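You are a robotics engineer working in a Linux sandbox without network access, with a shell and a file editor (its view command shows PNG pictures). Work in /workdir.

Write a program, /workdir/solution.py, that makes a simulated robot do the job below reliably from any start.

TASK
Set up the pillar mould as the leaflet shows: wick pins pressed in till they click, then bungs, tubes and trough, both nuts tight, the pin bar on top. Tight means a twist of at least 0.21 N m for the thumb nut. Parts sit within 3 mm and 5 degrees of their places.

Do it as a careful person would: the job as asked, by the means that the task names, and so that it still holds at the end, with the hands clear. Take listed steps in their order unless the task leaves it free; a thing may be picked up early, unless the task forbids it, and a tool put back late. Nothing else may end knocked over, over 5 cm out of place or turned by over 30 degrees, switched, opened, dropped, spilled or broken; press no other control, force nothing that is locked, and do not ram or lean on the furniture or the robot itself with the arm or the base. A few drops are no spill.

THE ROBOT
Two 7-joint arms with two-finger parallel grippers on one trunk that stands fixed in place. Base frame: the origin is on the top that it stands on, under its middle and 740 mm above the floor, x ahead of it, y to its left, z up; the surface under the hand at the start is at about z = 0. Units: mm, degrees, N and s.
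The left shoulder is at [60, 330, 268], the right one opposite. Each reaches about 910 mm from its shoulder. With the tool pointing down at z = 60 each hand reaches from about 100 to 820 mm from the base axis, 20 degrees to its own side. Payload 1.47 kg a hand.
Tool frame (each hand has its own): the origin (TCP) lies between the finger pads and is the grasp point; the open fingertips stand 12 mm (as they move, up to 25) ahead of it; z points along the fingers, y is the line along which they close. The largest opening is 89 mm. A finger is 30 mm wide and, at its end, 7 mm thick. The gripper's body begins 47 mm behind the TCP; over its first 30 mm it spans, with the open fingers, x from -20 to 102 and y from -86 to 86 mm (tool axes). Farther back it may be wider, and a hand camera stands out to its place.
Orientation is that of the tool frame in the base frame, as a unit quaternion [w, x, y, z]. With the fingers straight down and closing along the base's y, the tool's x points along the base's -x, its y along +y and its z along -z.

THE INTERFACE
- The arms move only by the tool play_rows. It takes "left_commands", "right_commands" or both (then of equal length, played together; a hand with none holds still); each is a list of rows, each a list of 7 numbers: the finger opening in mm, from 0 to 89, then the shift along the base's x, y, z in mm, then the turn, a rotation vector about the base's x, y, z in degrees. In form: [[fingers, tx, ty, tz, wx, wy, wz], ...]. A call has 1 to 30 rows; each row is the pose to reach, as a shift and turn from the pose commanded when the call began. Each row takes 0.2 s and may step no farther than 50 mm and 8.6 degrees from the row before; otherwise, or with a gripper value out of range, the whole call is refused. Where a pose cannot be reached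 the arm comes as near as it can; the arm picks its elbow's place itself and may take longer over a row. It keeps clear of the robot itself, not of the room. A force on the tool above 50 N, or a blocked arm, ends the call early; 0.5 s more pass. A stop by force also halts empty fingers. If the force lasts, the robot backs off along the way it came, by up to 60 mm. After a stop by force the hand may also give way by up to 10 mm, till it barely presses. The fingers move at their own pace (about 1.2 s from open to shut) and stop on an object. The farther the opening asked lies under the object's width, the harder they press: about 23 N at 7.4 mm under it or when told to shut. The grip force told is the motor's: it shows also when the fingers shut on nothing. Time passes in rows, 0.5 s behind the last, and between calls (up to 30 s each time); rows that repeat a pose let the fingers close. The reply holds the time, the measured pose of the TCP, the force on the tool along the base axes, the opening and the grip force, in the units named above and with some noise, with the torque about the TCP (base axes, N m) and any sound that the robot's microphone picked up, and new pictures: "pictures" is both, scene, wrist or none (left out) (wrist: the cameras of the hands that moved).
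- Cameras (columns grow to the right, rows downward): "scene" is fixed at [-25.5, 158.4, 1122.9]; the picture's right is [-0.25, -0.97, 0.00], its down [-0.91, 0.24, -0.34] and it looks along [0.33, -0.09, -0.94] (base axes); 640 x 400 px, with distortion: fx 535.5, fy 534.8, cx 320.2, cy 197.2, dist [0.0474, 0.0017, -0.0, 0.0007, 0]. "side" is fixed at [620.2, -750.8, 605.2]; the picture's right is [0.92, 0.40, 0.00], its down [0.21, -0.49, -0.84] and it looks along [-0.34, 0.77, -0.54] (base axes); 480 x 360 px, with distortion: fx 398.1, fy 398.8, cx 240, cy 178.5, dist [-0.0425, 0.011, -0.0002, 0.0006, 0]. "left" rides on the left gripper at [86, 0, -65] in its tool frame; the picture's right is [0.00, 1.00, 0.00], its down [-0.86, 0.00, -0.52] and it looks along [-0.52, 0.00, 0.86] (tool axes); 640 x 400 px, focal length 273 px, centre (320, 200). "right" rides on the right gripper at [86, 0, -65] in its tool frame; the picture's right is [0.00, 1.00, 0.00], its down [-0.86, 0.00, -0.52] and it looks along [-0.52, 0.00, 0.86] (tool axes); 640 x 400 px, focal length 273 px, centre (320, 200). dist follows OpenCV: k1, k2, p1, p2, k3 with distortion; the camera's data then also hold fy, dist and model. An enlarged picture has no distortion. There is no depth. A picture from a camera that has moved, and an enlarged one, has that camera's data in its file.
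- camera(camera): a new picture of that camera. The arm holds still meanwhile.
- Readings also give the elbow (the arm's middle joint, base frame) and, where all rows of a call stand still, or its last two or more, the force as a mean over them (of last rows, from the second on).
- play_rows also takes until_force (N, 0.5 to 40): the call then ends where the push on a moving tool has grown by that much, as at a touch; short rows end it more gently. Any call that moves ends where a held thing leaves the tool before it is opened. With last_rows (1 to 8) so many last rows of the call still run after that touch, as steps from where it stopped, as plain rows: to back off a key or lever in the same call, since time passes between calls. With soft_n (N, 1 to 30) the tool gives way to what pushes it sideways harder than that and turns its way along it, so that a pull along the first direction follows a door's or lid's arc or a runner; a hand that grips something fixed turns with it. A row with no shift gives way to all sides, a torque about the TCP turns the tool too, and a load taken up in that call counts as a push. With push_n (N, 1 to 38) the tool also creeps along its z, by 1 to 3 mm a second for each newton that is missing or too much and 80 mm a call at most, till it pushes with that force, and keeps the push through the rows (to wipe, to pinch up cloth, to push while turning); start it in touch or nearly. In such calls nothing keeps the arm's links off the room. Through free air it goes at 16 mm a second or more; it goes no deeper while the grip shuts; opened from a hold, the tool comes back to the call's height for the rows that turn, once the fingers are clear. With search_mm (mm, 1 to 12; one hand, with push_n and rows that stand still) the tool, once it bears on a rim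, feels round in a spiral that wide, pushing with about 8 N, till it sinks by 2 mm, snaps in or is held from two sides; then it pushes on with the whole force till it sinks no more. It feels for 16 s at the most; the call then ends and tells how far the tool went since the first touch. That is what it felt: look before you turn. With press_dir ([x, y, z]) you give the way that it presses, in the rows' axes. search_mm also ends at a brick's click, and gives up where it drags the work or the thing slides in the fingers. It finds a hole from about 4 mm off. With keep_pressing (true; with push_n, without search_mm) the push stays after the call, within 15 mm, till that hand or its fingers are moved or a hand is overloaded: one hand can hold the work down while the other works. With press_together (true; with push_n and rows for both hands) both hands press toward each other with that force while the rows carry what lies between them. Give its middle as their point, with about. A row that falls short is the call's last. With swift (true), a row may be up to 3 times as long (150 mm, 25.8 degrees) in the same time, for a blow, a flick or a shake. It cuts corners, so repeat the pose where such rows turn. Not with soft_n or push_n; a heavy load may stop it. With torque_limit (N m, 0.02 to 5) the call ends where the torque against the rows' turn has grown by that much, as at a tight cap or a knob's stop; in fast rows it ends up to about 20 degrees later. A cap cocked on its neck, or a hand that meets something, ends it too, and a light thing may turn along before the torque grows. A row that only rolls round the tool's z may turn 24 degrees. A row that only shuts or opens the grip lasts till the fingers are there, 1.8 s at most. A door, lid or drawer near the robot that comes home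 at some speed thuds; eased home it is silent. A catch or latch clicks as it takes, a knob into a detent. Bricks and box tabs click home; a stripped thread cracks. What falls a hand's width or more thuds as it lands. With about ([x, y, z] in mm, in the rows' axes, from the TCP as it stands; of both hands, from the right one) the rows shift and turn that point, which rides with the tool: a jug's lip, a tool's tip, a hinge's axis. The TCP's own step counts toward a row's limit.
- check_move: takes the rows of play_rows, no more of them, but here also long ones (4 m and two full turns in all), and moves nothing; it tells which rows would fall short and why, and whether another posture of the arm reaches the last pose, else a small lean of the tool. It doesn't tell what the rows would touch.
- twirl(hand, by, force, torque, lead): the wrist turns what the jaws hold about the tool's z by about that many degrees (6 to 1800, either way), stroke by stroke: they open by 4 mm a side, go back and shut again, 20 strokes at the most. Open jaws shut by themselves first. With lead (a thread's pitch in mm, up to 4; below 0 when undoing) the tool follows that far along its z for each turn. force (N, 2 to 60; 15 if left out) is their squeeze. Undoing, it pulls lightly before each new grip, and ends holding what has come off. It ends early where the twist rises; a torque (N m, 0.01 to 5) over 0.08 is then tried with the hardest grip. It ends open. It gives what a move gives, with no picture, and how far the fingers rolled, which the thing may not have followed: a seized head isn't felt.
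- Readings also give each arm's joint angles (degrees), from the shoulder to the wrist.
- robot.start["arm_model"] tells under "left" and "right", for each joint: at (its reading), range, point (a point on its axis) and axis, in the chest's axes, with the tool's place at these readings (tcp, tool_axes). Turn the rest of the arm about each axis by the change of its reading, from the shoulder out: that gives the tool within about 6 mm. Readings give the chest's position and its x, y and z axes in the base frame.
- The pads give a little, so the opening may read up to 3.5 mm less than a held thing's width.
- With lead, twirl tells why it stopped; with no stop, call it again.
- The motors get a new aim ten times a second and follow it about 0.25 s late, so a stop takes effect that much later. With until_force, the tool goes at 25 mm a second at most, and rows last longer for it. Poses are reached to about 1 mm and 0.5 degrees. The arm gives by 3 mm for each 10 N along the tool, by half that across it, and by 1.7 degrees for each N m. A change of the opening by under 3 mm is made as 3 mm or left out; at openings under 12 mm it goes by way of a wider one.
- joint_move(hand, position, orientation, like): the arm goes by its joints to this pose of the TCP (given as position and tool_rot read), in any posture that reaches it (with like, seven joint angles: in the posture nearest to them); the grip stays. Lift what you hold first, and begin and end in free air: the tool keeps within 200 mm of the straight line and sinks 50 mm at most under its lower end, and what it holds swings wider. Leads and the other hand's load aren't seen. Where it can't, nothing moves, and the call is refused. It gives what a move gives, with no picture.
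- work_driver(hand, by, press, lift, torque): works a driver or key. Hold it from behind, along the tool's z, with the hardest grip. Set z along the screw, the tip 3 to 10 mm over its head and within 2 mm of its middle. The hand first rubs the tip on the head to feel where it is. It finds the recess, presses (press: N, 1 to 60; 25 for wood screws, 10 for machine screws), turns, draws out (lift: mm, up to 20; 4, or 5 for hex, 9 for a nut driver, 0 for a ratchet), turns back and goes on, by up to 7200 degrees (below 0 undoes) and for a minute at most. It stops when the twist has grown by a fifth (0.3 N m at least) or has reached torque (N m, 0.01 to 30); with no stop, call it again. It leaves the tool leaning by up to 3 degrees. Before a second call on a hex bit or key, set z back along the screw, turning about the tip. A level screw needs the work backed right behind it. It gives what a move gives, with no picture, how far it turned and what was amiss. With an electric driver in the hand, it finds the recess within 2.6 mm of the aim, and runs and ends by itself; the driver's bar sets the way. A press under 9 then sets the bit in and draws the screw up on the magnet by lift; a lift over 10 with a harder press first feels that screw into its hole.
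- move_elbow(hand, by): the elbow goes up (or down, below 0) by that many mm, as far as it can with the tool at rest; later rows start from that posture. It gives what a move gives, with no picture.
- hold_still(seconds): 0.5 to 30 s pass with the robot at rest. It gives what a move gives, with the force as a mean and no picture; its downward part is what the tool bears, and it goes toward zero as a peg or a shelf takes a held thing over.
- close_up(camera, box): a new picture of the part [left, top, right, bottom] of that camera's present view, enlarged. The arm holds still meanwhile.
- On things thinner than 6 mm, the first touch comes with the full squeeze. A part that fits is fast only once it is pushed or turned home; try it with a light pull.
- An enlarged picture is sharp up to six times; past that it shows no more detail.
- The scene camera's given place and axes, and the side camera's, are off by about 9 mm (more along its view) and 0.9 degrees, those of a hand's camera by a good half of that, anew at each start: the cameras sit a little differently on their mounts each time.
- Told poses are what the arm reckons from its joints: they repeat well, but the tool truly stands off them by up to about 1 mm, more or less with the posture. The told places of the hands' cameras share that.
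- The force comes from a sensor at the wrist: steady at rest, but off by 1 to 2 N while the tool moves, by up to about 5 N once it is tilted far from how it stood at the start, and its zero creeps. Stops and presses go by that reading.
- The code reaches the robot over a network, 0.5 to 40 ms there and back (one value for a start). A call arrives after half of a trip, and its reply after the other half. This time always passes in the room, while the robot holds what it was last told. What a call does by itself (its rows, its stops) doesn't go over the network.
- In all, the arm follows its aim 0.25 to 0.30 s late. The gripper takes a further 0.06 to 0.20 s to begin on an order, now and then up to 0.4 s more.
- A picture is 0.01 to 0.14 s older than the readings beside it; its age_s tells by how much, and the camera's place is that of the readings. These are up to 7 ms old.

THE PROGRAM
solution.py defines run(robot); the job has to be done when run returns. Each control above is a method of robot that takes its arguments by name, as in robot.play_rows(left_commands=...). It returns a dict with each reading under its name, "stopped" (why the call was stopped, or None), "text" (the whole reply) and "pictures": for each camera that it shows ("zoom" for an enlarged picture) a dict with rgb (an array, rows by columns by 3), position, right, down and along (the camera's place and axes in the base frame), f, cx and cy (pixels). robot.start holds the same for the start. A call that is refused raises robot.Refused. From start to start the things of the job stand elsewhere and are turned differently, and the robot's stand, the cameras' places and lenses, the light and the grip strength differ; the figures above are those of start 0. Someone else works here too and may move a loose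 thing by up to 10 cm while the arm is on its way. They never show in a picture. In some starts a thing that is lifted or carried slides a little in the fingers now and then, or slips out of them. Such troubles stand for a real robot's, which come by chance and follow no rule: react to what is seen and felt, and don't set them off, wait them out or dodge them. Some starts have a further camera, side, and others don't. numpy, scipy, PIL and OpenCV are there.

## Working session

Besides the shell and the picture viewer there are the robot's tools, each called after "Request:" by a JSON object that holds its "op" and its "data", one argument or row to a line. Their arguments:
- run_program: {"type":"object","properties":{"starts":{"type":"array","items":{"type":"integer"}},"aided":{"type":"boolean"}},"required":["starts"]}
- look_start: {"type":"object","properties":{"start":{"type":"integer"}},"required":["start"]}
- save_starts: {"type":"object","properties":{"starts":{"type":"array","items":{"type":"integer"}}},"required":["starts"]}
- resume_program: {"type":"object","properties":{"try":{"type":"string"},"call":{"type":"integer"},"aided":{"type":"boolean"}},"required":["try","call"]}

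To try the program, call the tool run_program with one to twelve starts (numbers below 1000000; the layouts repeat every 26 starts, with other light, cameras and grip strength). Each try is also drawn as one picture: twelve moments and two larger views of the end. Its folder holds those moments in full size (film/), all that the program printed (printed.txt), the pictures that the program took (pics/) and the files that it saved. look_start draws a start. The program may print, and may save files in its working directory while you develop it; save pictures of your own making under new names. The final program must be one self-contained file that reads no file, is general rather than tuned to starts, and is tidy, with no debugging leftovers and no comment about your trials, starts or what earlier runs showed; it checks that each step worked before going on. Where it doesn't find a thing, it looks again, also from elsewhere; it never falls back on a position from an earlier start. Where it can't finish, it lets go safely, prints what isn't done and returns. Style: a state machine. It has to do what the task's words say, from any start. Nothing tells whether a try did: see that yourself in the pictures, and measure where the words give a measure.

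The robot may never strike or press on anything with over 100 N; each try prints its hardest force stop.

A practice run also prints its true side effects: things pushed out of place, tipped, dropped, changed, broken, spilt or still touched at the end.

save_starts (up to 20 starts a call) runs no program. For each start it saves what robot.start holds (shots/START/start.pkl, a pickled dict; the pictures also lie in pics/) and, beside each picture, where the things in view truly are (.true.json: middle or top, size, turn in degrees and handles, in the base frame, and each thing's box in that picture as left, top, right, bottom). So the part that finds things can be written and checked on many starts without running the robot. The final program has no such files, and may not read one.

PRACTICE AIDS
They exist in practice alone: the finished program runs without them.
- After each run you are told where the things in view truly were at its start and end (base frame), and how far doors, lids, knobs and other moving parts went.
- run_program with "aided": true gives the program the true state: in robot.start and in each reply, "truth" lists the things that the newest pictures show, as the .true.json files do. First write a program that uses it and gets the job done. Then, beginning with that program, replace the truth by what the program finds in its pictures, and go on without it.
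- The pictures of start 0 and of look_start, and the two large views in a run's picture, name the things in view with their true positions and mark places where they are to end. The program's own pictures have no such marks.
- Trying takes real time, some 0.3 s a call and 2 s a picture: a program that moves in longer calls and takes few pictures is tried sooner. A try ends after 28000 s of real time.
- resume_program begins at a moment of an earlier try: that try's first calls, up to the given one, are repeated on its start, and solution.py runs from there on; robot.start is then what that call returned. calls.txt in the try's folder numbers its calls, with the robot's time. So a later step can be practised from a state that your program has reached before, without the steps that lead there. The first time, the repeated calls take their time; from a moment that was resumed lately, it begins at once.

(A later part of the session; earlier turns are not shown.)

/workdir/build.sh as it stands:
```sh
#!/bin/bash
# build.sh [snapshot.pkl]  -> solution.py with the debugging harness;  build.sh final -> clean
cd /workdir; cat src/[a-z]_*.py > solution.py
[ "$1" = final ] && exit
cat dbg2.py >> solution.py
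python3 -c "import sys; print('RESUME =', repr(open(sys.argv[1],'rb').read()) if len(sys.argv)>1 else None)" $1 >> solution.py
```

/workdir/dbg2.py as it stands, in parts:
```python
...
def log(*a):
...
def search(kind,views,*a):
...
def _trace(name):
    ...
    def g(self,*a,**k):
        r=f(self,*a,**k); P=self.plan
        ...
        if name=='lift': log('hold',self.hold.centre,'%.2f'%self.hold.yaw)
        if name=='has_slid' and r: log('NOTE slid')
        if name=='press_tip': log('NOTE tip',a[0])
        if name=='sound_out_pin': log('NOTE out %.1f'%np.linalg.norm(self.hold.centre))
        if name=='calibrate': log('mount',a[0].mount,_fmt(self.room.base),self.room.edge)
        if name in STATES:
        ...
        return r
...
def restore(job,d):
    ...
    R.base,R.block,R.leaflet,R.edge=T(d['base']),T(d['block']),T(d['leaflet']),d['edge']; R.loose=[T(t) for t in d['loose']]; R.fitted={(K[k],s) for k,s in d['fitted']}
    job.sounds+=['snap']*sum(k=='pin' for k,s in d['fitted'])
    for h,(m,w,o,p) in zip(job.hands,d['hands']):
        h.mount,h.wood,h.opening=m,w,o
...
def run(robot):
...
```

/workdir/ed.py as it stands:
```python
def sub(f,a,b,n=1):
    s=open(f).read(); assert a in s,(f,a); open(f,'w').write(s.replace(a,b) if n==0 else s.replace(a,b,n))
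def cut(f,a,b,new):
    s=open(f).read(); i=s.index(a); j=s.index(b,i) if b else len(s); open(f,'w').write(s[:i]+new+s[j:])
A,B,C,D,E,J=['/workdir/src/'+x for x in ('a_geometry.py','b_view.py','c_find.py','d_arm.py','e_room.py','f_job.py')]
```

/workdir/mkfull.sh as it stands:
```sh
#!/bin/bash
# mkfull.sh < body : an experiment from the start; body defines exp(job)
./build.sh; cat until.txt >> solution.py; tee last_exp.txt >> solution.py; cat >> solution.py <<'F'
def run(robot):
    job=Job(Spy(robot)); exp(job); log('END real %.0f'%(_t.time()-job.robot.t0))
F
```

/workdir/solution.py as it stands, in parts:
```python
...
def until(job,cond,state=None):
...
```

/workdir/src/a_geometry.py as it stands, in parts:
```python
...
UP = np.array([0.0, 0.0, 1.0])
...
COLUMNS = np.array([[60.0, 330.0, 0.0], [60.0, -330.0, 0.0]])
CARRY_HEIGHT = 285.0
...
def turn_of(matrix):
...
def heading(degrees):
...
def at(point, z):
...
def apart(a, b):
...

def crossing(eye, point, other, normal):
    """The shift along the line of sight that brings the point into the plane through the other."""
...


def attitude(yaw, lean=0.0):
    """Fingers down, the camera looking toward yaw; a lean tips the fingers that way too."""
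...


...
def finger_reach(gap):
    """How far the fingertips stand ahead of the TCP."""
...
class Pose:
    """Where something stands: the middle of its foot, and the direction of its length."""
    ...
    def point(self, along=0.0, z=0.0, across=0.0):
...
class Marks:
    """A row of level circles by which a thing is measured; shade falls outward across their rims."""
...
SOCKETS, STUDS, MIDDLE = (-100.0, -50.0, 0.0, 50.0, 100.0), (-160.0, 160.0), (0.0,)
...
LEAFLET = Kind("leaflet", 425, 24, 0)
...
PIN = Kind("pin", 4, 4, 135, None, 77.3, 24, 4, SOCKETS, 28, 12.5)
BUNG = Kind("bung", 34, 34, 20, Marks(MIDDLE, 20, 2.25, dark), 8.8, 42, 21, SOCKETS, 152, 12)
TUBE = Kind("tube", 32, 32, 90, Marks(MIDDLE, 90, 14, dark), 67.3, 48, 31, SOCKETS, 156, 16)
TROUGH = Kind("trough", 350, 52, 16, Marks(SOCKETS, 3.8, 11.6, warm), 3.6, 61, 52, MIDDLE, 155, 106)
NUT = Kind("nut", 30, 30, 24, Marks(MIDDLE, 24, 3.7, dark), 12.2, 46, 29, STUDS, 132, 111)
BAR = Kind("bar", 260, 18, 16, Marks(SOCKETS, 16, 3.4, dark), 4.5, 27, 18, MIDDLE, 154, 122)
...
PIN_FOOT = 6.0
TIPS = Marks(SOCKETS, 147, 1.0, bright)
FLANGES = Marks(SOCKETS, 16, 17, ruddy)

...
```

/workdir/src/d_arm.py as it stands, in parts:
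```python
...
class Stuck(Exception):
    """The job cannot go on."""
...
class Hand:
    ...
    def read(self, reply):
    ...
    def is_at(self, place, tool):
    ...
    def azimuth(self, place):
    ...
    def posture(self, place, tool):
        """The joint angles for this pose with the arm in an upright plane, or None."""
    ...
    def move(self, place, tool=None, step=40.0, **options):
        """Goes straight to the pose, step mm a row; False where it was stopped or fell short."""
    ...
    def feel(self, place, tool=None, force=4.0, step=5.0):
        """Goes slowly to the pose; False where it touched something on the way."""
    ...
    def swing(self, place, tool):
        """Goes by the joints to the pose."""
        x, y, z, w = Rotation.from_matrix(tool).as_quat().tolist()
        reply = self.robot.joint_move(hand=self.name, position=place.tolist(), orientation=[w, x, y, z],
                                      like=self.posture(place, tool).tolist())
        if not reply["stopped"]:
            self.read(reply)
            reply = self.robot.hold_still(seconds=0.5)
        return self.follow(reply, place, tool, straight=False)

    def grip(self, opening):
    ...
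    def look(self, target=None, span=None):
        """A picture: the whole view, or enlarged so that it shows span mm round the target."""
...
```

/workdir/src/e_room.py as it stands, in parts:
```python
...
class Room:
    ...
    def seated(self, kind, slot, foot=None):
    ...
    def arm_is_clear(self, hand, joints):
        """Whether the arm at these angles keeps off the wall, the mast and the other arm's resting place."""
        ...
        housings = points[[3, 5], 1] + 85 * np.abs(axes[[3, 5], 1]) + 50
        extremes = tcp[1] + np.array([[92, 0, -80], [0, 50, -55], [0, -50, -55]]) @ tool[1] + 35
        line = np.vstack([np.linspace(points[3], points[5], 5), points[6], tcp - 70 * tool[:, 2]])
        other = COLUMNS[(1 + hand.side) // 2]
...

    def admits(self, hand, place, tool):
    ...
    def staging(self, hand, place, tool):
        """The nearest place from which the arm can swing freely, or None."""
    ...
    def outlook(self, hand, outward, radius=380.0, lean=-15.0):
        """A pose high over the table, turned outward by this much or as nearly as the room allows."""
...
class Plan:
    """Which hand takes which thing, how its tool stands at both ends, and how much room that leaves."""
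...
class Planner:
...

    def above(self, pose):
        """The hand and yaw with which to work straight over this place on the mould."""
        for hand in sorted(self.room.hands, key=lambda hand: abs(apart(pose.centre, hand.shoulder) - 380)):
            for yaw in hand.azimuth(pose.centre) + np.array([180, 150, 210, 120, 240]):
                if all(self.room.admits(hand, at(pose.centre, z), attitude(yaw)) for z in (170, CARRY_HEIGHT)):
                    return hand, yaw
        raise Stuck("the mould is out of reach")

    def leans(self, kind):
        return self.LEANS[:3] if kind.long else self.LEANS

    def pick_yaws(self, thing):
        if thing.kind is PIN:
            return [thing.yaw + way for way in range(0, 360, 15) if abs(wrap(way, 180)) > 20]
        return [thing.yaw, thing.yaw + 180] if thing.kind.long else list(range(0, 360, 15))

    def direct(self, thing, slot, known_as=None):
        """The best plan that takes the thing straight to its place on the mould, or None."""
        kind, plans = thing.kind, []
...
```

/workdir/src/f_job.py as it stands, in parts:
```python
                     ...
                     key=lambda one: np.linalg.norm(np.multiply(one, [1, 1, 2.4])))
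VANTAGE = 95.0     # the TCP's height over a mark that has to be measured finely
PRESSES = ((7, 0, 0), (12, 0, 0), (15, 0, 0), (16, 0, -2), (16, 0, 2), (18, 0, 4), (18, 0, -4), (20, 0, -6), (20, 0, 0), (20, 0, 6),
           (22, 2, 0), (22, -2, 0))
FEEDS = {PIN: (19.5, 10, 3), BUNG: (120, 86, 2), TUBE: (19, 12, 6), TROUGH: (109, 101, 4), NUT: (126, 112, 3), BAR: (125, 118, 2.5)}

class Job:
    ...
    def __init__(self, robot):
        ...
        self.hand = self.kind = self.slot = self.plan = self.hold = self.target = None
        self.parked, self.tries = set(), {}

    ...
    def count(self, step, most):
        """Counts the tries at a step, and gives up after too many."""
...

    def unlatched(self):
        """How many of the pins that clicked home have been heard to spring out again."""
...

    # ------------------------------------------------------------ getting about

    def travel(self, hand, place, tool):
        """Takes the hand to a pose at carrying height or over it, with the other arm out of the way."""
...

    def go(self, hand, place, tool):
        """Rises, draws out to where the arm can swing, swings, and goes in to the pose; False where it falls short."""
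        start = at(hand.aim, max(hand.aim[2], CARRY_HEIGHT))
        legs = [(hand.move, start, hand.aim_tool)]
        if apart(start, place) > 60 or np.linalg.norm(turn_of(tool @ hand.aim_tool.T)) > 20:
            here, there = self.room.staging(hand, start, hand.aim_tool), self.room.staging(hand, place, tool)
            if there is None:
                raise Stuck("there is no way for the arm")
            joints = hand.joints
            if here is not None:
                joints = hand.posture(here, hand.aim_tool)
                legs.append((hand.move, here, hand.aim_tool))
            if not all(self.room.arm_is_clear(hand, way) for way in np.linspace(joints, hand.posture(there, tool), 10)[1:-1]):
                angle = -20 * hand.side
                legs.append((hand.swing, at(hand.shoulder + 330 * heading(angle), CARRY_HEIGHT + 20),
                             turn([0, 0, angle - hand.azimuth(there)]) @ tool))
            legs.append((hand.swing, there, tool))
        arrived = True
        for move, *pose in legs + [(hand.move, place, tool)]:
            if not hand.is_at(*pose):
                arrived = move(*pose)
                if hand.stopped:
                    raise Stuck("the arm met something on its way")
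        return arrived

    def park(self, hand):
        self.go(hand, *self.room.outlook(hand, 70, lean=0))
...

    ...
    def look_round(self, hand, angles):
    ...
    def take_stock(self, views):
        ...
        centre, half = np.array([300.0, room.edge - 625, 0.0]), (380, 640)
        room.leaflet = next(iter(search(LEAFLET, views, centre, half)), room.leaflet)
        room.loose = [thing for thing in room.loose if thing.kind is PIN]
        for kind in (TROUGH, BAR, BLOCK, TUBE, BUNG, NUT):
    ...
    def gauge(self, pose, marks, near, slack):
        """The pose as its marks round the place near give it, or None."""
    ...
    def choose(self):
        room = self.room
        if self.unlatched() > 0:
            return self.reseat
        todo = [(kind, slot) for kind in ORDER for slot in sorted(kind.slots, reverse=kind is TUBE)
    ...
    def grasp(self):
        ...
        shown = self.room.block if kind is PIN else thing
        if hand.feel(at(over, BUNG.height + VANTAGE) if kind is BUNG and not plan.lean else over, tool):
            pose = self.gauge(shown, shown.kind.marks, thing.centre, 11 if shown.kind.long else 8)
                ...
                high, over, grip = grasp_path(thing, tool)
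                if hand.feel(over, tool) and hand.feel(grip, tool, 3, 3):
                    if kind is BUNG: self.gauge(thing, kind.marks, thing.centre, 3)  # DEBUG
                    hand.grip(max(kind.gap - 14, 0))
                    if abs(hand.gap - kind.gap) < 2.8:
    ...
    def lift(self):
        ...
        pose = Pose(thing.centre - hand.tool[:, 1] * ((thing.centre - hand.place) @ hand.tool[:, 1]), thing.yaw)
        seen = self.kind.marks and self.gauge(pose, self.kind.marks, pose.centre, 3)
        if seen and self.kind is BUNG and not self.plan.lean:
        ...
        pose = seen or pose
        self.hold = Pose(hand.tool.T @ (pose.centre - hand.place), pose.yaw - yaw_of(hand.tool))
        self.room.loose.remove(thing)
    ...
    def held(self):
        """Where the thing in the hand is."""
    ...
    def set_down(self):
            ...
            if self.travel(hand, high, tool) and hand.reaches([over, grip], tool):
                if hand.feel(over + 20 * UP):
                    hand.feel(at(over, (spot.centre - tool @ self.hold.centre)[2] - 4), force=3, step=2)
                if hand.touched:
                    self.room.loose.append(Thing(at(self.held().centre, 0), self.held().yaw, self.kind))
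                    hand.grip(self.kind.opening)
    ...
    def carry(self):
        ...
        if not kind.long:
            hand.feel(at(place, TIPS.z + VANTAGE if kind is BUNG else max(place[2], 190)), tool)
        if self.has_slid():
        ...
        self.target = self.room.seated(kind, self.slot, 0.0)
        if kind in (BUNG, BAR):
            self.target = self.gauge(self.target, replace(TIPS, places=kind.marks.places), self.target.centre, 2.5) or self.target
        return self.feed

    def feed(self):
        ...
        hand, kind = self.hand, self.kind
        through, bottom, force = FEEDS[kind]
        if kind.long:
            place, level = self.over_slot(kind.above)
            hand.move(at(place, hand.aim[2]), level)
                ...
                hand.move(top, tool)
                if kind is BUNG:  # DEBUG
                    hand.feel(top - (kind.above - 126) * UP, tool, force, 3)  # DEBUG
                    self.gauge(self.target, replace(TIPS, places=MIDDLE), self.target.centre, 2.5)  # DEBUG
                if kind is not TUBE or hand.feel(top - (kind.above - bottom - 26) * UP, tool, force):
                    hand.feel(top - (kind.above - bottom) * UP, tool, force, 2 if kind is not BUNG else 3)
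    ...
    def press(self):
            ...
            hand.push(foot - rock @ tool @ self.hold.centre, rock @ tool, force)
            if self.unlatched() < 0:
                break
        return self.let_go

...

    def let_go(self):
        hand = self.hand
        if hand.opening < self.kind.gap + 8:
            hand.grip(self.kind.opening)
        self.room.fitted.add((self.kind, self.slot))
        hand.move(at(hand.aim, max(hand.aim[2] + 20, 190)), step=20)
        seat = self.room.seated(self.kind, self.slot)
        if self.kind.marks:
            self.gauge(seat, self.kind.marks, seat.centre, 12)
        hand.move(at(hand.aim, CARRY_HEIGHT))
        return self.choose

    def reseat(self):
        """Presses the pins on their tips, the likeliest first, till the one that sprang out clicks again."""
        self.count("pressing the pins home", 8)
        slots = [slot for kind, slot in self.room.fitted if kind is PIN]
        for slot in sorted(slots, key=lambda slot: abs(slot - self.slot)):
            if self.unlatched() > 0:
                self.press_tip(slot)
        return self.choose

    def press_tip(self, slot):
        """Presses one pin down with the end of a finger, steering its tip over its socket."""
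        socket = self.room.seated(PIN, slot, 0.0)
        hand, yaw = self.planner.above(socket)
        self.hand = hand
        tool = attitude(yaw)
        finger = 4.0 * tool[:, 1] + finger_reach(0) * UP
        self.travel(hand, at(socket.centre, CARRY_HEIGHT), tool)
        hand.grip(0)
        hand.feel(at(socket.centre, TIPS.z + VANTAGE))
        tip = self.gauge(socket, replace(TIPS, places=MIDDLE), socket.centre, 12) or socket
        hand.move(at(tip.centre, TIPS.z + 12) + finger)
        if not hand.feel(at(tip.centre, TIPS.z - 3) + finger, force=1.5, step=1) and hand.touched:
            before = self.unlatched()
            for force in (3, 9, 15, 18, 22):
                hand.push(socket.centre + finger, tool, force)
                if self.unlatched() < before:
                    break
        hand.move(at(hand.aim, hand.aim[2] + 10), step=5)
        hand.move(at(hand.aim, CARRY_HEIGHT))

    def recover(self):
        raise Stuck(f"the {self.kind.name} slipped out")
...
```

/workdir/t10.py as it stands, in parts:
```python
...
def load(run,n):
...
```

```bash
cd /workdir && python3 - <<'F'
from ed import *
sub(J,"""        room.leaflet = next(iter(search(LEAFLET, views, centre, half)), room.leaflet)
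""","""        if not room.leaflet:
            behind = Pose(room.base.centre + [170, 0, 0], 90.0)
            room.leaflet = next((pose for pose in search(LEAFLET, views, behind.centre, (65, 110)) if abs(pose.yaw - 90) < 15), behind)
""")
sub(E,"""        extremes = tcp[1] + np.array([[92, 0, -80], [0, 50, -55], [0, -50, -55]]) @ tool[1] + 35
""","""        extremes = tcp[1] + np.array([[92, 0, -80], [0, 50, -55], [0, -50, -55], [0, 0, -290]]) @ tool[1] + [35, 35, 35, 50]
""")
cut(J,"    def go(self","    def park(",'''    def go(self, hand, place, tool):
        """Rises, draws out to where the arm can swing, swings, and goes in to the pose; False where it falls short."""
        self.leg(hand, hand.move, at(hand.aim, max(hand.aim[2], CARRY_HEIGHT)), hand.aim_tool)
        if apart(hand.aim, place) > 60 or np.linalg.norm(turn_of(tool @ hand.aim_tool.T)) > 20:
            here, there = self.room.staging(hand, hand.aim, hand.aim_tool), self.room.staging(hand, place, tool)
            if there is None:
                return False
            if here is not None:
                self.leg(hand, hand.move, here, hand.aim_tool)
            ways = np.linspace(hand.joints, hand.posture(there, tool), 10)[1:-1]
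            if not (all(self.room.arm_is_clear(hand, way) for way in ways) and self.leg(hand, hand.swing, there, tool)):
                angle = -20 * hand.side
                self.leg(hand, hand.swing, at(hand.shoulder + 330 * heading(angle), CARRY_HEIGHT + 20), attitude(angle + 180))
                if not self.leg(hand, hand.swing, there, tool):
                    return False
        return self.leg(hand, hand.move, place, tool)

    def leg(self, hand, move, place, tool):
        arrived = hand.is_at(place, tool) or move(place, tool)
        if not arrived and hand.stopped:
            raise Stuck("the arm met something on its way")
        return arrived

''')
sub(D,"""        reply = self.robot.joint_move(hand=self.name, position=place.tolist(), orientation=[w, x, y, z],
                                      like=self.posture(place, tool).tolist())
""","""        try:
            reply = self.robot.joint_move(hand=self.name, position=place.tolist(), orientation=[w, x, y, z],
                                          like=self.posture(place, tool).tolist())
        except self.robot.Refused:
            self.stopped = None
            return False
""")
sub(D,'''"""Goes by the joints to the pose."""''','''"""Goes by the joints to the pose; False where the arm finds no way."""''')
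F
./mkfull.sh <<'F'
def exp(job):
    R=job.room; rng=np.random.default_rng(int(job.robot.start['left_position'][0]*10)); until(job,lambda:True,job.survey)
    P=job.planner; done=[]
    def tru(hand):
        return job.robot.camera(camera='scene')['truth']
    for kind in (NUT,BUNG,PIN,TUBE,NUT,BUNG,PIN,BUNG,TUBE,BUNG):
        plan=None
        for th in [t for t in R.loose if t.kind is kind]:
            plan=P.direct(th,kind.slots[len(done)%len(kind.slots)])
            if plan and plan.room>6: break
        if not plan: continue
        job.plan,job.hand,job.kind,job.slot=plan,plan.hand,kind,kind.slots[len(done)%len(kind.slots)]
        try:
            s=job.approach
            while s in (job.approach,job.grasp,job.lift): s=s()
            if s!=job.carry: continue
            h=job.hand; h.loaded=False
            tgt=at(R.base.point(job.slot),285); a=R.staging(h,h.aim,h.aim_tool); h.move(a); way=(tgt-h.aim)*rng.uniform(0.05,0.8)
            n=max(3,int(np.linalg.norm(way)/40)); rows=[[h.opening if k<n-1 else 60.0,*map(float,way*k/n),0,0,0] for k in range(1,n+1)]+[[60.0,*map(float,way),0,0,0]]*3
            h.opening=60.0; h.read(job.robot.play_rows(**{h.name+'_commands':rows})); h.aim=h.place; h.aim_tool=h.tool
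            done.append(kind); log('NOTE drop',kind.name,h.place)
        except Slipped: log('NOTE real slip',kind.name,job.hand.place); done.append(kind)
    views=[]
    for hand in job.hands:
        job.travel(hand,*R.outlook(hand,70)); views+=job.look_round(hand,(70,28,-15,-42,-75))
    T={}
    for v in views:
        for t in _p.load(open(f't{v.n:04d}.pkl','rb')): T[t['name'],tuple(t['centre'])]=t
    rec=[]
    for t in T.values():
        if t.get('tilt',0)>8 or t['name'] in('bung','thumb nut','mould tube') and t['centre'][2]>t['size'][2]/2+2:
            c=np.array(t['centre'],float); ns=[]
            try: hand,yaw=P.above(Pose(c))
            except Stuck: log('NOTE far',t); continue
            if c[2]<-5 or min(apart(c,k) for k in COLUMNS)<200 or np.hypot(*c[:2])<150: log('NOTE awkward',t); continue
            for k,d in enumerate((0,75,-75)):
                tool=attitude(yaw+d)
                if not R.admits(hand,at(c,285),tool): continue
                if not ns: job.travel(hand,at(c,285),tool); hand.grip(89)
                hand.move(at(c,285),tool); ns.append(hand.look(c,85 if 'pin' in t['name'] or 'tube' in t['name'] else 45).n)
            rec.append((t,ns)); log('NOTE fallen',t,ns)
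    _p.dump(([v.n for v in views],list(T.values()),rec,job.snapshot('x')),open('drop.pkl','wb'))
F
```

```text
(no output)
```

Request:
{"op": "run_program", "data": {
  "starts": [55,57,58,60,62],
  "aided": true
}}

```text
start 55: the program crashed; ended at 125 s after 81 calls; force stops 0; side effects: pm nut1 is still touched; picture: runs/037_start55/film.png
truly, at the start (base frame, mm): mould base middle [330.0, 200.0, 63.0], turned -90.0 degrees; bung middle [352.0, 648.0, 10.0], turned 41.0 degrees; mould tube middle [420.0, 140.0, 45.0], turned -95.0 degrees; bung middle [137.0, 521.0, 10.0], turned -58.0 degrees; mould tube middle [463.0, 21.0, 45.0], turned -94.0 degrees; bung middle [317.0, 564.0, 10.0], turned 102.0 degrees; mould tube middle [118.0, -31.0, 45.0], turned -158.0 degrees; bung middle [434.0, 369.0, 10.0], turned 106.0 degrees; mould tube middle [442.0, -115.0, 45.0], turned 156.0 degrees; bung middle [135.0, 425.0, 10.0], turned 118.0 degrees; mould tube middle [406.0, -260.0, 45.0], turned 42.0 degrees; pouring trough middle [220.0, 197.0, 8.0], turned -85.0 degrees; pin bar middle [472.0, 196.0, 8.0], turned 92.0 degrees; wick pin middle [258.0, 615.0, 74.0], turned 90.0 degrees; wick pin middle [258.0, 575.0, 74.0], turned 90.0 degrees; wick pin middle [260.0, 533.0, 74.0], turned 90.0 degrees
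truly, at the end (base frame, mm): mould base middle [330.0, 200.0, 63.0], turned -90.0 degrees; bung middle [352.0, 648.0, 10.0], turned 41.0 degrees; mould tube middle [420.0, 140.0, 45.0], turned -95.0 degrees; bung middle [137.0, 521.0, 10.0], turned -58.0 degrees; mould tube middle [463.0, 21.0, 45.0], turned -94.0 degrees; bung middle [317.0, 564.0, 10.0], turned 102.0 degrees; mould tube middle [118.0, -31.0, 45.0], turned -158.0 degrees; bung middle [434.0, 369.0, 10.0], turned 106.0 degrees; mould tube middle [442.0, -115.0, 45.0], turned 156.0 degrees; bung middle [135.0, 425.0, 10.0], turned 118.0 degrees; mould tube middle [406.0, -260.0, 45.0], turned 42.0 degrees; pouring trough middle [220.0, 197.0, 8.0], turned -85.0 degrees; pin bar middle [472.0, 196.0, 8.0], turned 92.0 degrees; wick pin middle [258.0, 615.0, 74.0], turned 90.0 degrees; wick pin middle [258.0, 575.0, 74.0], turned 90.0 degrees; wick pin middle [260.0, 533.0, 74.0], turned 90.0 degrees
Traceback (most recent call last):
  File "solution.py", line 1448, in run
    job=Job(Spy(robot)); exp(job); log('END real %.0f'%(_t.time()-job.robot.t0))
                         ~~~^^^^^
  File "solution.py", line 1424, in exp
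    h.opening=60.0; h.read(job.robot.play_rows(**{h.name+'_commands':rows})); h.aim=h.place; h.aim_tool=h.tool
                           ~~~~~~~~~~~~~~~~~~~^^^^^^^^^^^^^^^^^^^^^^^^^^^^^
  File "solution.py", line 1330, in g
    try: r=f(**k)
           ~^^^^^
Refused: row 1 steps farther than a row can; nothing moved

start 57: the program ran to its end; ended at 472 s after 309 calls; force stops 0; side effects: none; picture: runs/037_start57/film.png
truly, at the start (base frame, mm): mould base middle [347.0, 184.0, 63.0], turned -88.0 degrees; bung middle [354.0, 436.0, 10.0], turned -153.0 degrees; mould tube middle [125.0, -138.0, 45.0], turned -68.0 degrees; bung middle [424.0, 567.0, 10.0], turned 107.0 degrees; mould tube middle [368.0, -58.0, 45.0], turned -139.0 degrees; bung middle [95.0, 500.0, 10.0], turned -82.0 degrees; mould tube middle [526.0, -44.0, 45.0], turned 98.0 degrees; bung middle [388.0, 507.0, 10.0], turned -1.0 degrees; mould tube middle [227.0, -148.0, 45.0], turned 45.0 degrees; bung middle [107.0, 662.0, 10.0], turned 64.0 degrees; mould tube middle [345.0, -214.0, 45.0], turned -52.0 degrees; pouring trough middle [244.0, 144.0, 8.0], turned -88.0 degrees; pin bar middle [454.0, 150.0, 8.0], turned -100.0 degrees; wick pin middle [248.0, 565.0, 74.0], turned 87.0 degrees; wick pin middle [245.0, 525.0, 74.0], turned 87.0 degrees; wick pin middle [246.0, 483.0, 74.0], turned 87.0 degrees
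truly, at the end (base frame, mm): mould base middle [347.0, 184.0, 63.0], turned -88.0 degrees; bung middle [328.0, 423.0, 10.0], turned -169.0 degrees; mould tube middle [153.0, -105.0, 16.0], turned -17.0 degrees; bung middle [409.0, 322.0, 14.0], turned -158.0 degrees; mould tube middle [368.0, -58.0, 45.0], turned -139.0 degrees; bung middle [95.0, 500.0, 10.0], turned -82.0 degrees; mould tube middle [526.0, -44.0, 45.0], turned 98.0 degrees; bung middle [359.0, 326.0, 22.0], turned 85.0 degrees; mould tube middle [272.0, 174.0, 31.0], turned 68.0 degrees; bung middle [232.0, 496.0, 43.0], turned 88.0 degrees; mould tube middle [345.0, -214.0, 45.0], turned -52.0 degrees; pouring trough middle [244.0, 144.0, 8.0], turned -88.0 degrees; pin bar middle [454.0, 150.0, 8.0], turned -100.0 degrees; wick pin middle [248.0, 564.0, 74.0], turned 87.0 degrees; wick pin middle [245.0, 525.0, 74.0], turned 87.0 degrees; wick pin middle [248.0, 482.0, 73.0], turned 86.0 degrees

start 58: the program ran to its end; ended at 379 s after 251 calls; force stops 0; side effects: none; picture: runs/037_start58/film.png
truly, at the start (base frame, mm): mould base middle [333.0, 200.0, 63.0], turned -90.0 degrees; bung middle [105.0, 581.0, 10.0], turned 2.0 degrees; mould tube middle [439.0, -29.0, 45.0], turned -151.0 degrees; bung middle [515.0, 473.0, 10.0], turned -144.0 degrees; mould tube middle [451.0, -122.0, 45.0], turned 116.0 degrees; bung middle [411.0, 661.0, 10.0], turned -12.0 degrees; mould tube middle [181.0, -67.0, 45.0], turned -78.0 degrees; bung middle [118.0, 221.0, 10.0], turned 67.0 degrees; mould tube middle [289.0, -80.0, 45.0], turned -56.0 degrees; bung middle [145.0, 425.0, 10.0], turned 134.0 degrees; mould tube middle [243.0, -143.0, 45.0], turned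 -106.0 degrees; pouring trough middle [230.0, 189.0, 8.0], turned -90.0 degrees; pin bar middle [420.0, 142.0, 8.0], turned -90.0 degrees; wick pin middle [267.0, 623.0, 74.0], turned 108.0 degrees; wick pin middle [279.0, 584.0, 74.0], turned 108.0 degrees; wick pin middle [295.0, 546.0, 74.0], turned 108.0 degrees
truly, at the end (base frame, mm): mould base middle [333.0, 200.0, 63.0], turned -90.0 degrees; bung middle [105.0, 581.0, 10.0], turned 2.0 degrees; mould tube middle [439.0, -29.0, 45.0], turned -151.0 degrees; bung middle [415.0, 291.0, 14.0], turned -20.0 degrees; mould tube middle [451.0, -122.0, 45.0], turned 116.0 degrees; bung middle [357.0, 366.0, 24.0], turned 4.0 degrees; mould tube middle [181.0, -67.0, 45.0], turned -78.0 degrees; bung middle [118.0, 221.0, 10.0], turned 67.0 degrees; mould tube middle [381.0, -53.0, 16.0], turned 102.0 degrees; bung middle [145.0, 425.0, 10.0], turned 134.0 degrees; mould tube middle [272.0, 274.0, 16.0], turned 0.0 degrees; pouring trough middle [230.0, 189.0, 8.0], turned -90.0 degrees; pin bar middle [424.0, 143.0, 8.0], turned -88.0 degrees; wick pin middle [267.0, 623.0, 74.0], turned 108.0 degrees; wick pin middle [279.0, 584.0, 74.0], turned 108.0 degrees; wick pin middle [295.0, 546.0, 74.0], turned 108.0 degrees

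start 60: the program ran to its end; ended at 433 s after 288 calls; force stops 1, the hardest at 50 N; side effects: none; picture: runs/037_start60/film.png
truly, at the start (base frame, mm): mould base middle [298.0, 37.0, 63.0], turned -94.0 degrees; bung middle [262.0, 430.0, 10.0], turned -162.0 degrees; mould tube middle [304.0, -382.0, 45.0], turned 155.0 degrees; bung middle [377.0, 424.0, 10.0], turned -110.0 degrees; mould tube middle [215.0, -294.0, 45.0], turned -91.0 degrees; bung middle [279.0, 327.0, 10.0], turned -45.0 degrees; mould tube middle [283.0, -209.0, 45.0], turned 116.0 degrees; bung middle [344.0, 303.0, 10.0], turned 103.0 degrees; mould tube middle [522.0, -251.0, 45.0], turned 83.0 degrees; bung middle [73.0, 240.0, 10.0], turned -36.0 degrees; mould tube middle [440.0, -250.0, 45.0], turned -13.0 degrees; pouring trough middle [179.0, -63.0, 8.0], turned 89.0 degrees; pin bar middle [388.0, 121.0, 8.0], turned -89.0 degrees; wick pin middle [191.0, 419.0, 74.0], turned 88.0 degrees; wick pin middle [190.0, 379.0, 74.0], turned 88.0 degrees; wick pin middle [191.0, 337.0, 74.0], turned 88.0 degrees
truly, at the end (base frame, mm): mould base middle [298.0, 37.0, 63.0], turned -94.0 degrees; bung middle [402.0, 273.0, 14.0], turned -62.0 degrees; mould tube middle [304.0, -382.0, 45.0], turned 155.0 degrees; bung middle [368.0, 684.0, 11.0], turned -108.0 degrees; mould tube middle [215.0, -294.0, 45.0], turned -91.0 degrees; bung middle [334.0, 276.0, 19.0], turned -54.0 degrees; mould tube middle [303.0, -201.0, 16.0], turned 176.0 degrees; bung middle [344.0, 303.0, 10.0], turned 103.0 degrees; mould tube middle [522.0, -251.0, 45.0], turned 83.0 degrees; bung middle [73.0, 240.0, 10.0], turned -36.0 degrees; mould tube middle [386.0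, -112.0, 16.0], turned 22.0 degrees; pouring trough middle [179.0, -63.0, 8.0], turned 89.0 degrees; pin bar middle [388.0, 121.0, 8.0], turned -89.0 degrees; wick pin middle [191.0, 419.0, 74.0], turned 88.0 degrees; wick pin middle [190.0, 379.0, 74.0], turned 88.0 degrees; wick pin middle [191.0, 337.0, 74.0], turned 88.0 degrees

start 62: the program crashed; ended at 144 s after 97 calls; force stops 0; side effects: pm bung4 is still touched; picture: runs/037_start62/film.png
truly, at the start (base frame, mm): mould base middle [348.0, 58.0, 63.0], turned -82.0 degrees; bung middle [155.0, 373.0, 10.0], turned -117.0 degrees; mould tube middle [461.0, 189.0, 45.0], turned -79.0 degrees; bung middle [401.0, 482.0, 10.0], turned -27.0 degrees; mould tube middle [374.0, -362.0, 45.0], turned -24.0 degrees; bung middle [92.0, 179.0, 10.0], turned -121.0 degrees; mould tube middle [211.0, -266.0, 45.0], turned -153.0 degrees; bung middle [480.0, 492.0, 10.0], turned -150.0 degrees; mould tube middle [250.0, -181.0, 45.0], turned -159.0 degrees; bung middle [396.0, 406.0, 10.0], turned -159.0 degrees; mould tube middle [376.0, -181.0, 45.0], turned -130.0 degrees; pouring trough middle [228.0, 80.0, 8.0], turned -89.0 degrees; pin bar middle [464.0, -166.0, 8.0], turned 95.0 degrees; wick pin middle [262.0, 545.0, 74.0], turned 79.0 degrees; wick pin middle [255.0, 505.0, 74.0], turned 79.0 degrees; wick pin middle [250.0, 464.0, 74.0], turned 79.0 degrees
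truly, at the end (base frame, mm): mould base middle [348.0, 58.0, 63.0], turned -82.0 degrees; bung middle [155.0, 373.0, 10.0], turned -117.0 degrees; mould tube middle [461.0, 189.0, 45.0], turned -79.0 degrees; bung middle [401.0, 482.0, 10.0], turned -27.0 degrees; mould tube middle [374.0, -362.0, 45.0], turned -24.0 degrees; bung middle [92.0, 179.0, 10.0], turned -121.0 degrees; mould tube middle [211.0, -266.0, 45.0], turned -153.0 degrees; bung middle [479.0, 492.0, 261.0], turned -150.0 degrees; mould tube middle [250.0, -181.0, 45.0], turned -159.0 degrees; bung middle [396.0, 406.0, 10.0], turned -159.0 degrees; mould tube middle [376.0, -181.0, 45.0], turned -130.0 degrees; pouring trough middle [228.0, 80.0, 8.0], turned -89.0 degrees; pin bar middle [464.0, -166.0, 8.0], turned 95.0 degrees; wick pin middle [262.0, 545.0, 74.0], turned 79.0 degrees; wick pin middle [255.0, 505.0, 74.0], turned 79.0 degrees; wick pin middle [250.0, 464.0, 74.0], turned 79.0 degrees
Traceback (most recent call last):
  File "solution.py", line 1448, in run
    job=Job(Spy(robot)); exp(job); log('END real %.0f'%(_t.time()-job.robot.t0))
                         ~~~^^^^^
  File "solution.py", line 1424, in exp
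    h.opening=60.0; h.read(job.robot.play_rows(**{h.name+'_commands':rows})); h.aim=h.place; h.aim_tool=h.tool
                           ~~~~~~~~~~~~~~~~~~~^^^^^^^^^^^^^^^^^^^^^^^^^^^^^
  File "solution.py", line 1330, in g
    try: r=f(**k)
           ~^^^^^
Refused: row 1 steps farther than a row can; nothing moved
```

```bash
cd /workdir && for s in 57 58 60; do echo == $s; grep -E "NOTE|passed|blocked|leant" runs/037_start$s/spy.txt | sed -E "s/'size': \[[^]]*\], //; s/, 'box': \[[^]]*\]//; s/'(name|centre|yaw|tilt)': //g; s/   # NOTE //; s/T\[[^]]*\]//" | cut -c1-220; done
```

```text
== 57
drop nut [255.4 -65.3 285.4]
drop bung [415.4 516.5 284.5]
drop pin [332.3 342.1 285.1]
drop tube [319.  150.9 284.6]
drop bung [238.3 474.4 284.8]
drop pin [307.4 376.7 285. ]
drop bung [367.1 311.9 285.1]
drop tube [195.6  -1.5 284.8]
drop bung [349.6 347.7 284.7]
fallen {'bung', [328.0, 423.0, 10.0], -169.0, 180, 'foot_top_z': [0.0, 20.0]} [254, 256, 258]
fallen {'mould tube', [153.0, -105.0, 16.0], -17.0, 90, 'foot_top_z': [-7.0, 39.0]} [265, 267, 269]
fallen {'bung', [409.0, 322.0, 14.0], -158.0, 107, 'foot_top_z': [-9.0, 37.0]} [276, 278, 280]
fallen {'bung', [359.0, 326.0, 22.0], 85.0, 180, 'foot_top_z': [12.0, 32.0]} [284, 286, 288]
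fallen {'mould tube', [272.0, 174.0, 31.0], 68.0, 86, 'foot_top_z': [5.0, 57.0]} [294, 296, 298]
fallen {'bung', [232.0, 496.0, 43.0], 88.0, 90, 'foot_top_z': [22.0, 64.0]} [305, 307, 309]
== 58
drop bung [359.  290.3 284.6]
drop pin [328.2 233.9 284.9]
drop tube [299.7 -14.3 285.2]
drop pin [317.3 396.8 285.6]
drop tube [301.4 170.6 284.8]
drop bung [373.5 232.  285. ]
fallen {'bung', [415.0, 291.0, 14.0], -20.0, 107, 'foot_top_z': [-9.0, 37.0]} [217, 219, 221]
fallen {'bung', [357.0, 366.0, 24.0], 4.0, 171, 'foot_top_z': [11.0, 37.0]} [225, 227, 229]
fallen {'mould tube', [381.0, -53.0, 16.0], 102.0, 90, 'foot_top_z': [-5.0, 38.0]} [235, 237, 239]
fallen {'mould tube', [272.0, 274.0, 16.0], 0.0, 90, 'foot_top_z': [-1.0, 33.0]} [247, 249, 251]
== 60
drop nut [ 427.1 -154.3  284.3]
drop bung [349.3 277.8 284.4]
drop pin [299.6 132.4 284.4]
drop tube [ 392.7 -135.5  284.5]
144 play_r l t226.9 [279.2, 327.0, 35.5] F[-0.3, -0.2, 0.8]  g19.9 J[1, -25, 0, 179, 0, 26, 1] ['stopped in row 2 (left hand): the force on the tool passed its limit at 50 N (the readings are from after the stop); the co
drop bung [332.4 285.2 286.3]
drop pin [300.7  51.8 284.9]
drop bung [311.3 367.  285.1]
drop tube [ 308.1 -154.5  285. ]
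fallen {'bung', [402.0, 273.0, 14.0], -62.0, 107, 'foot_top_z': [-9.0, 37.0]} [258, 260, 262]
far {'bung', [368.0, 684.0, 11.0], -108.0, 109, 'foot_top_z': [-15.0, 37.0]}
fallen {'bung', [334.0, 276.0, 19.0], -54.0, 40, 'foot_top_z': [-4.0, 42.0]} [266, 268, 270]
fallen {'mould tube', [303.0, -201.0, 16.0], 176.0, 90, 'foot_top_z': [-5.0, 37.0]} [276, 278, 280]
fallen {'mould tube', [386.0, -112.0, 16.0], 22.0, 90, 'foot_top_z': [-7.0, 39.0]} [284, 286, 288]
```

```bash
cd /workdir && python3 vv.py 037_start57 254 265 276 284 294 305 037_start58:217 037_start58:225 037_start58:235 037_start58:247 037_start60:266 037_start60:276 s=0.55 c=4; python3 - <<'F'
import pickle,glob
for s in (57,58,60):
    ns,T,rec,snap=pickle.load(open(f'/workdir/runs/037_start{s}/drop.pkl','rb'))
    print(s,ns,sorted(set(t['name'] for t in T)),[(t['centre'],t['tilt']) for t in T if 'pin' in t['name'] or 'nut' in t['name']])
F
```

```text
57 [216, 219, 222, 225, 229, 234, 237, 240, 243, 247] ['bung', 'mould base', 'mould tube', 'pin bar', 'pouring trough', 'wick pin'] [([454.0, 150.0, 8.0], 0), ([248.0, 564.0, 74.0], 2), ([245.0, 525.0, 74.0], 2), ([248.0, 482.0, 73.0], 4)]
58 [179, 182, 185, 188, 192, 197, 200, 203, 206, 210] ['bung', 'mould base', 'mould tube', 'pin bar', 'pouring trough', 'wick pin'] [([424.0, 143.0, 8.0], 0), ([267.0, 623.0, 74.0], 2), ([279.0, 584.0, 74.0], 2), ([295.0, 546.0, 74.0], 2)]
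60 [220, 223, 226, 229, 233, 238, 241, 244, 247, 251] ['bung', 'mould base', 'mould tube', 'pin bar', 'pouring trough', 'wick pin'] [([388.0, 121.0, 8.0], 0), ([191.0, 419.0, 74.0], 2), ([190.0, 379.0, 74.0], 2), ([191.0, 337.0, 74.0], 2)]
```

View /workdir/m.png

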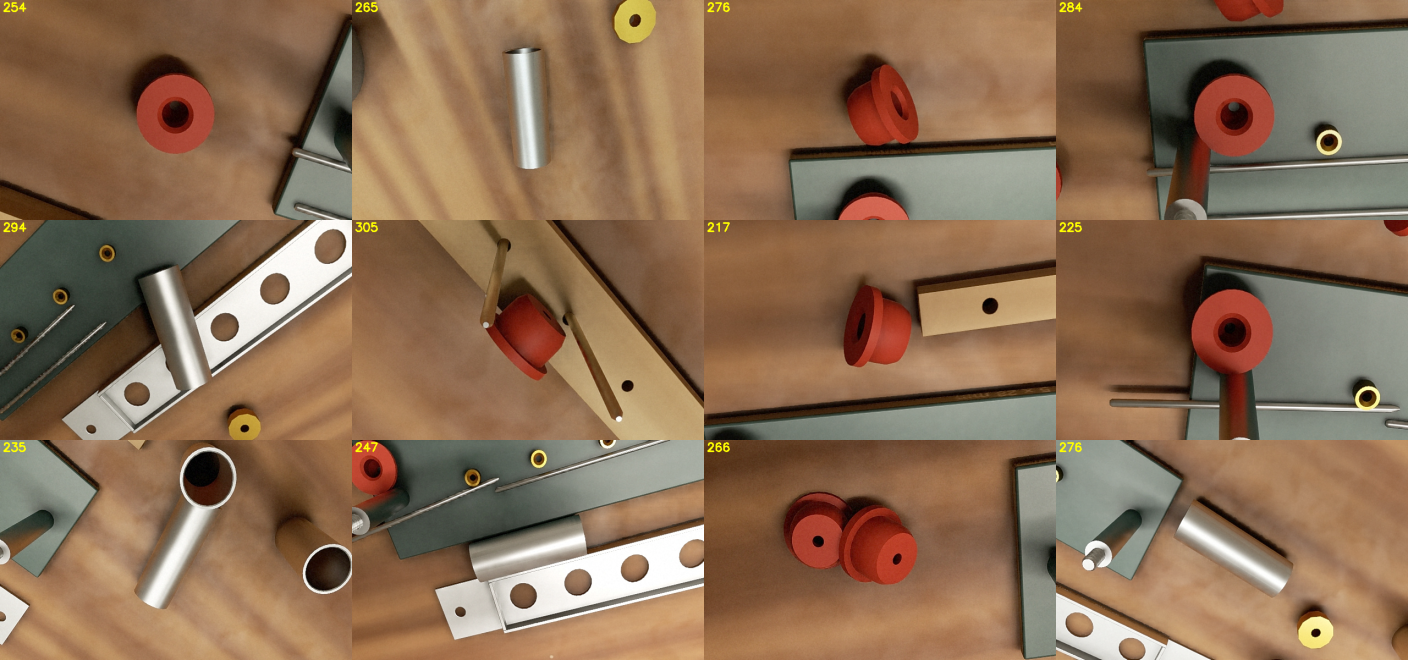

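```bash
cd /workdir && python3 - <<'F'
from ed import *
cut(A,"def crossing(","def attitude(","")
sub(A,"TIPS = Marks(SOCKETS, 147, 1.0, bright)\n","")
sub(J,'''VANTAGE = 95.0     # the TCP's height over a mark that has to be measured finely
''','')
sub(J,"BUNG: (120, 86, 2)","BUNG: (125, 103, 2)")
sub(J,"hand.feel(at(over, BUNG.height + VANTAGE) if kind is BUNG and not plan.lean else over, tool)","hand.feel(over, tool)")
sub(J,"                    if kind is BUNG: self.gauge(thing, kind.marks, thing.centre, 3)  # DEBUG\n","")
cut(J,"        seen = self.kind.marks and self.gauge(pose","        self.hold = Pose(","        pose = self.kind.marks and self.gauge(pose, self.kind.marks, pose.centre, 3) or pose\n")
sub(J,"at(place, TIPS.z + VANTAGE if kind is BUNG else max(place[2], 190))","at(place, max(place[2], 190))")
cut(J,"        if kind in (BUNG, BAR):\n","        return self.feed","")
cut(J,"                if kind is BUNG:  # DEBUG","                if kind is not TUBE or","")
sub(J,"        through, bottom, force = FEEDS[kind]\n","        through, bottom, force = FEEDS[kind]\n        self.sounds.clear()\n")
cut(J,"    def unlatched(self):","    # ------------------------------------------------------------ getting about",'''    def last_click(self):
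        """What was last heard of a pin: "snap" as it goes home, "pop" as it springs out, or None."""
        return next((sound for sound in reversed(self.sounds) if sound in ("snap", "pop")), None)

''')
sub(J,"self.parked, self.tries = set(), {}","self.parked, self.sprung, self.tries = set(), set(), {}")
sub(J,"        if self.unlatched() > 0:\n            return self.reseat","        if self.sprung:\n            return self.reseat")
sub(J,"            if self.unlatched() < 0:\n                break\n        return self.let_go","""            if self.last_click() == "snap":
                break
        else:
            self.sounds.append("pop")
        return self.let_go""")
cut(J,"    def let_go(self):","    def recover(self)",'''    def let_go(self):
        hand, kind = self.hand, self.kind
        if hand.opening < kind.gap + 8:
            hand.grip(kind.opening)
        self.room.fitted.add((kind, self.slot))
        hand.move(at(hand.aim, max(hand.aim[2] + 20, 190)), step=20)
        if self.last_click() == "pop" or self.sounds.count("pop") > self.sounds.count("snap"):
            self.sprung |= {self.slot} if self.slot in SOCKETS and not kind.long else set(SOCKETS)
        seat = self.room.seated(kind, self.slot)
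        if kind is BUNG:
            self.gauge(Pose(at(seat.centre, 0)), replace(FLANGES, places=MIDDLE), seat.centre, 8)
        elif kind.marks:
            self.gauge(seat, kind.marks, seat.centre, 8)
        hand.move(at(hand.aim, CARRY_HEIGHT))
        return self.choose

    def reseat(self):
        """Takes hold of a pin that may have sprung out, tries it with a light pull, and presses it home if it gives."""
        self.kind, self.slot = PIN, self.sprung.pop()
        self.count(f"pressing the pin at {self.slot:+.0f} home", 6)
        pin = self.target = self.room.seated(PIN, self.slot)
        plan = self.plan = self.planner.on_mould(pin)
        hand, tool = plan.hand, attitude(plan.yaw)
        self.hand = hand
        tops = [kind.seat + kind.height + 4 for kind, slot in self.room.fitted if kind.long or kind is TUBE]
        grip = at(pin.centre, max(PIN.seat + PIN.tip, *tops, 0) + finger_reach(PIN.gap))
        self.travel(hand, at(grip, CARRY_HEIGHT), tool)
        hand.grip(PIN.opening)
        hand.feel(at(grip, 185))
        hand.feel(grip, force=3, step=3)
        self.sounds.clear()
        hand.grip(0)
        self.hold = Pose(hand.tool.T @ (pin.centre - hand.place))
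        if hand.gap < PIN.gap / 2:
            raise Stuck("the pin is gone")
        if hand.feel(hand.aim + 3 * UP, force=2.5, step=0.5) or self.last_click() == "pop":
            return self.press
        hand.move(grip)
        return self.let_go

''')
cut(E,"    def above(self, pose):","    def leans(",'''    def above(self, pose):
        """The hand and yaw with which to work straight over this place."""
        for hand in sorted(self.room.hands, key=lambda hand: abs(apart(pose.centre, hand.shoulder) - 380)):
            for yaw in hand.azimuth(pose.centre) + np.array([180, 150, 210, 120, 240]):
                if all(self.room.admits(hand, at(pose.centre, z), attitude(yaw)) for z in (170, CARRY_HEIGHT)):
                    return hand, yaw
        raise Stuck("the mould is out of reach")

    def on_mould(self, thing):
        """A plan to grip a thing that is on the mould."""
        ways = (0, 180) if thing.kind.long else (30, -30, 150, -150)
        for hand in sorted(self.room.hands, key=lambda hand: abs(apart(thing.centre, hand.shoulder) - 380)):
            stance = self.stance(hand, thing, 0.0, [thing.yaw + way for way in ways], np.zeros((0, 3)))
            if stance:
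                return Plan(hand, thing, 0.0, stance[1], stance[1], stance[0])
        raise Stuck("the mould is out of reach")

''')
sub(J,'''                if hand.feel(over + 20 * UP):
                    hand.feel(at(over, (spot.centre - tool @ self.hold.centre)[2] - 4), force=3, step=2)
                if hand.touched:
''','''                if hand.feel(over + 20 * UP):
                    hand.feel(at(over, (spot.centre - tool @ self.hold.centre)[2] - 4), force=3, step=2)
                if hand.touched and self.held().centre[2] < spot.centre[2] + 26:
''')
s=open('/workdir/dbg2.py').read()
s=s.replace("    job.sounds+=['snap']*sum(k=='pin' for k,s in d['fitted'])\n","").replace("        if name=='press_tip': log('NOTE tip',a[0])\n","        if name=='reseat': log('NOTE reseat',self.slot,r.__name__)\n")
open('/workdir/dbg2.py','w').write(s)
F
./mkfull.sh <<'F'
def exp(job):
    R=job.room
    def recover():
        log('NOTE SLIP',job.kind.name,job.hand.place); job.hand.grip(job.kind.opening)
        if job.kind is PIN: job.skipped=getattr(job,'skipped',[])+[job.slot]
        R.fitted.add((job.kind,job.slot)); 
        if job.kind.long: raise Stuck('long')
        return job.choose
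    job.recover=recover
    lg=job.let_go; n=[0]
    def let_go():
        r=lg()
        if job.kind is BUNG and job.slot==50 or job.kind is TROUGH: job.sprung.add(0.0 if job.kind is BUNG else 50.0)
        job.sprung-=set(getattr(job,'skipped',[]))
        return r
    job.let_go=let_go
    job.run()
F
```

```text
(no output)
```

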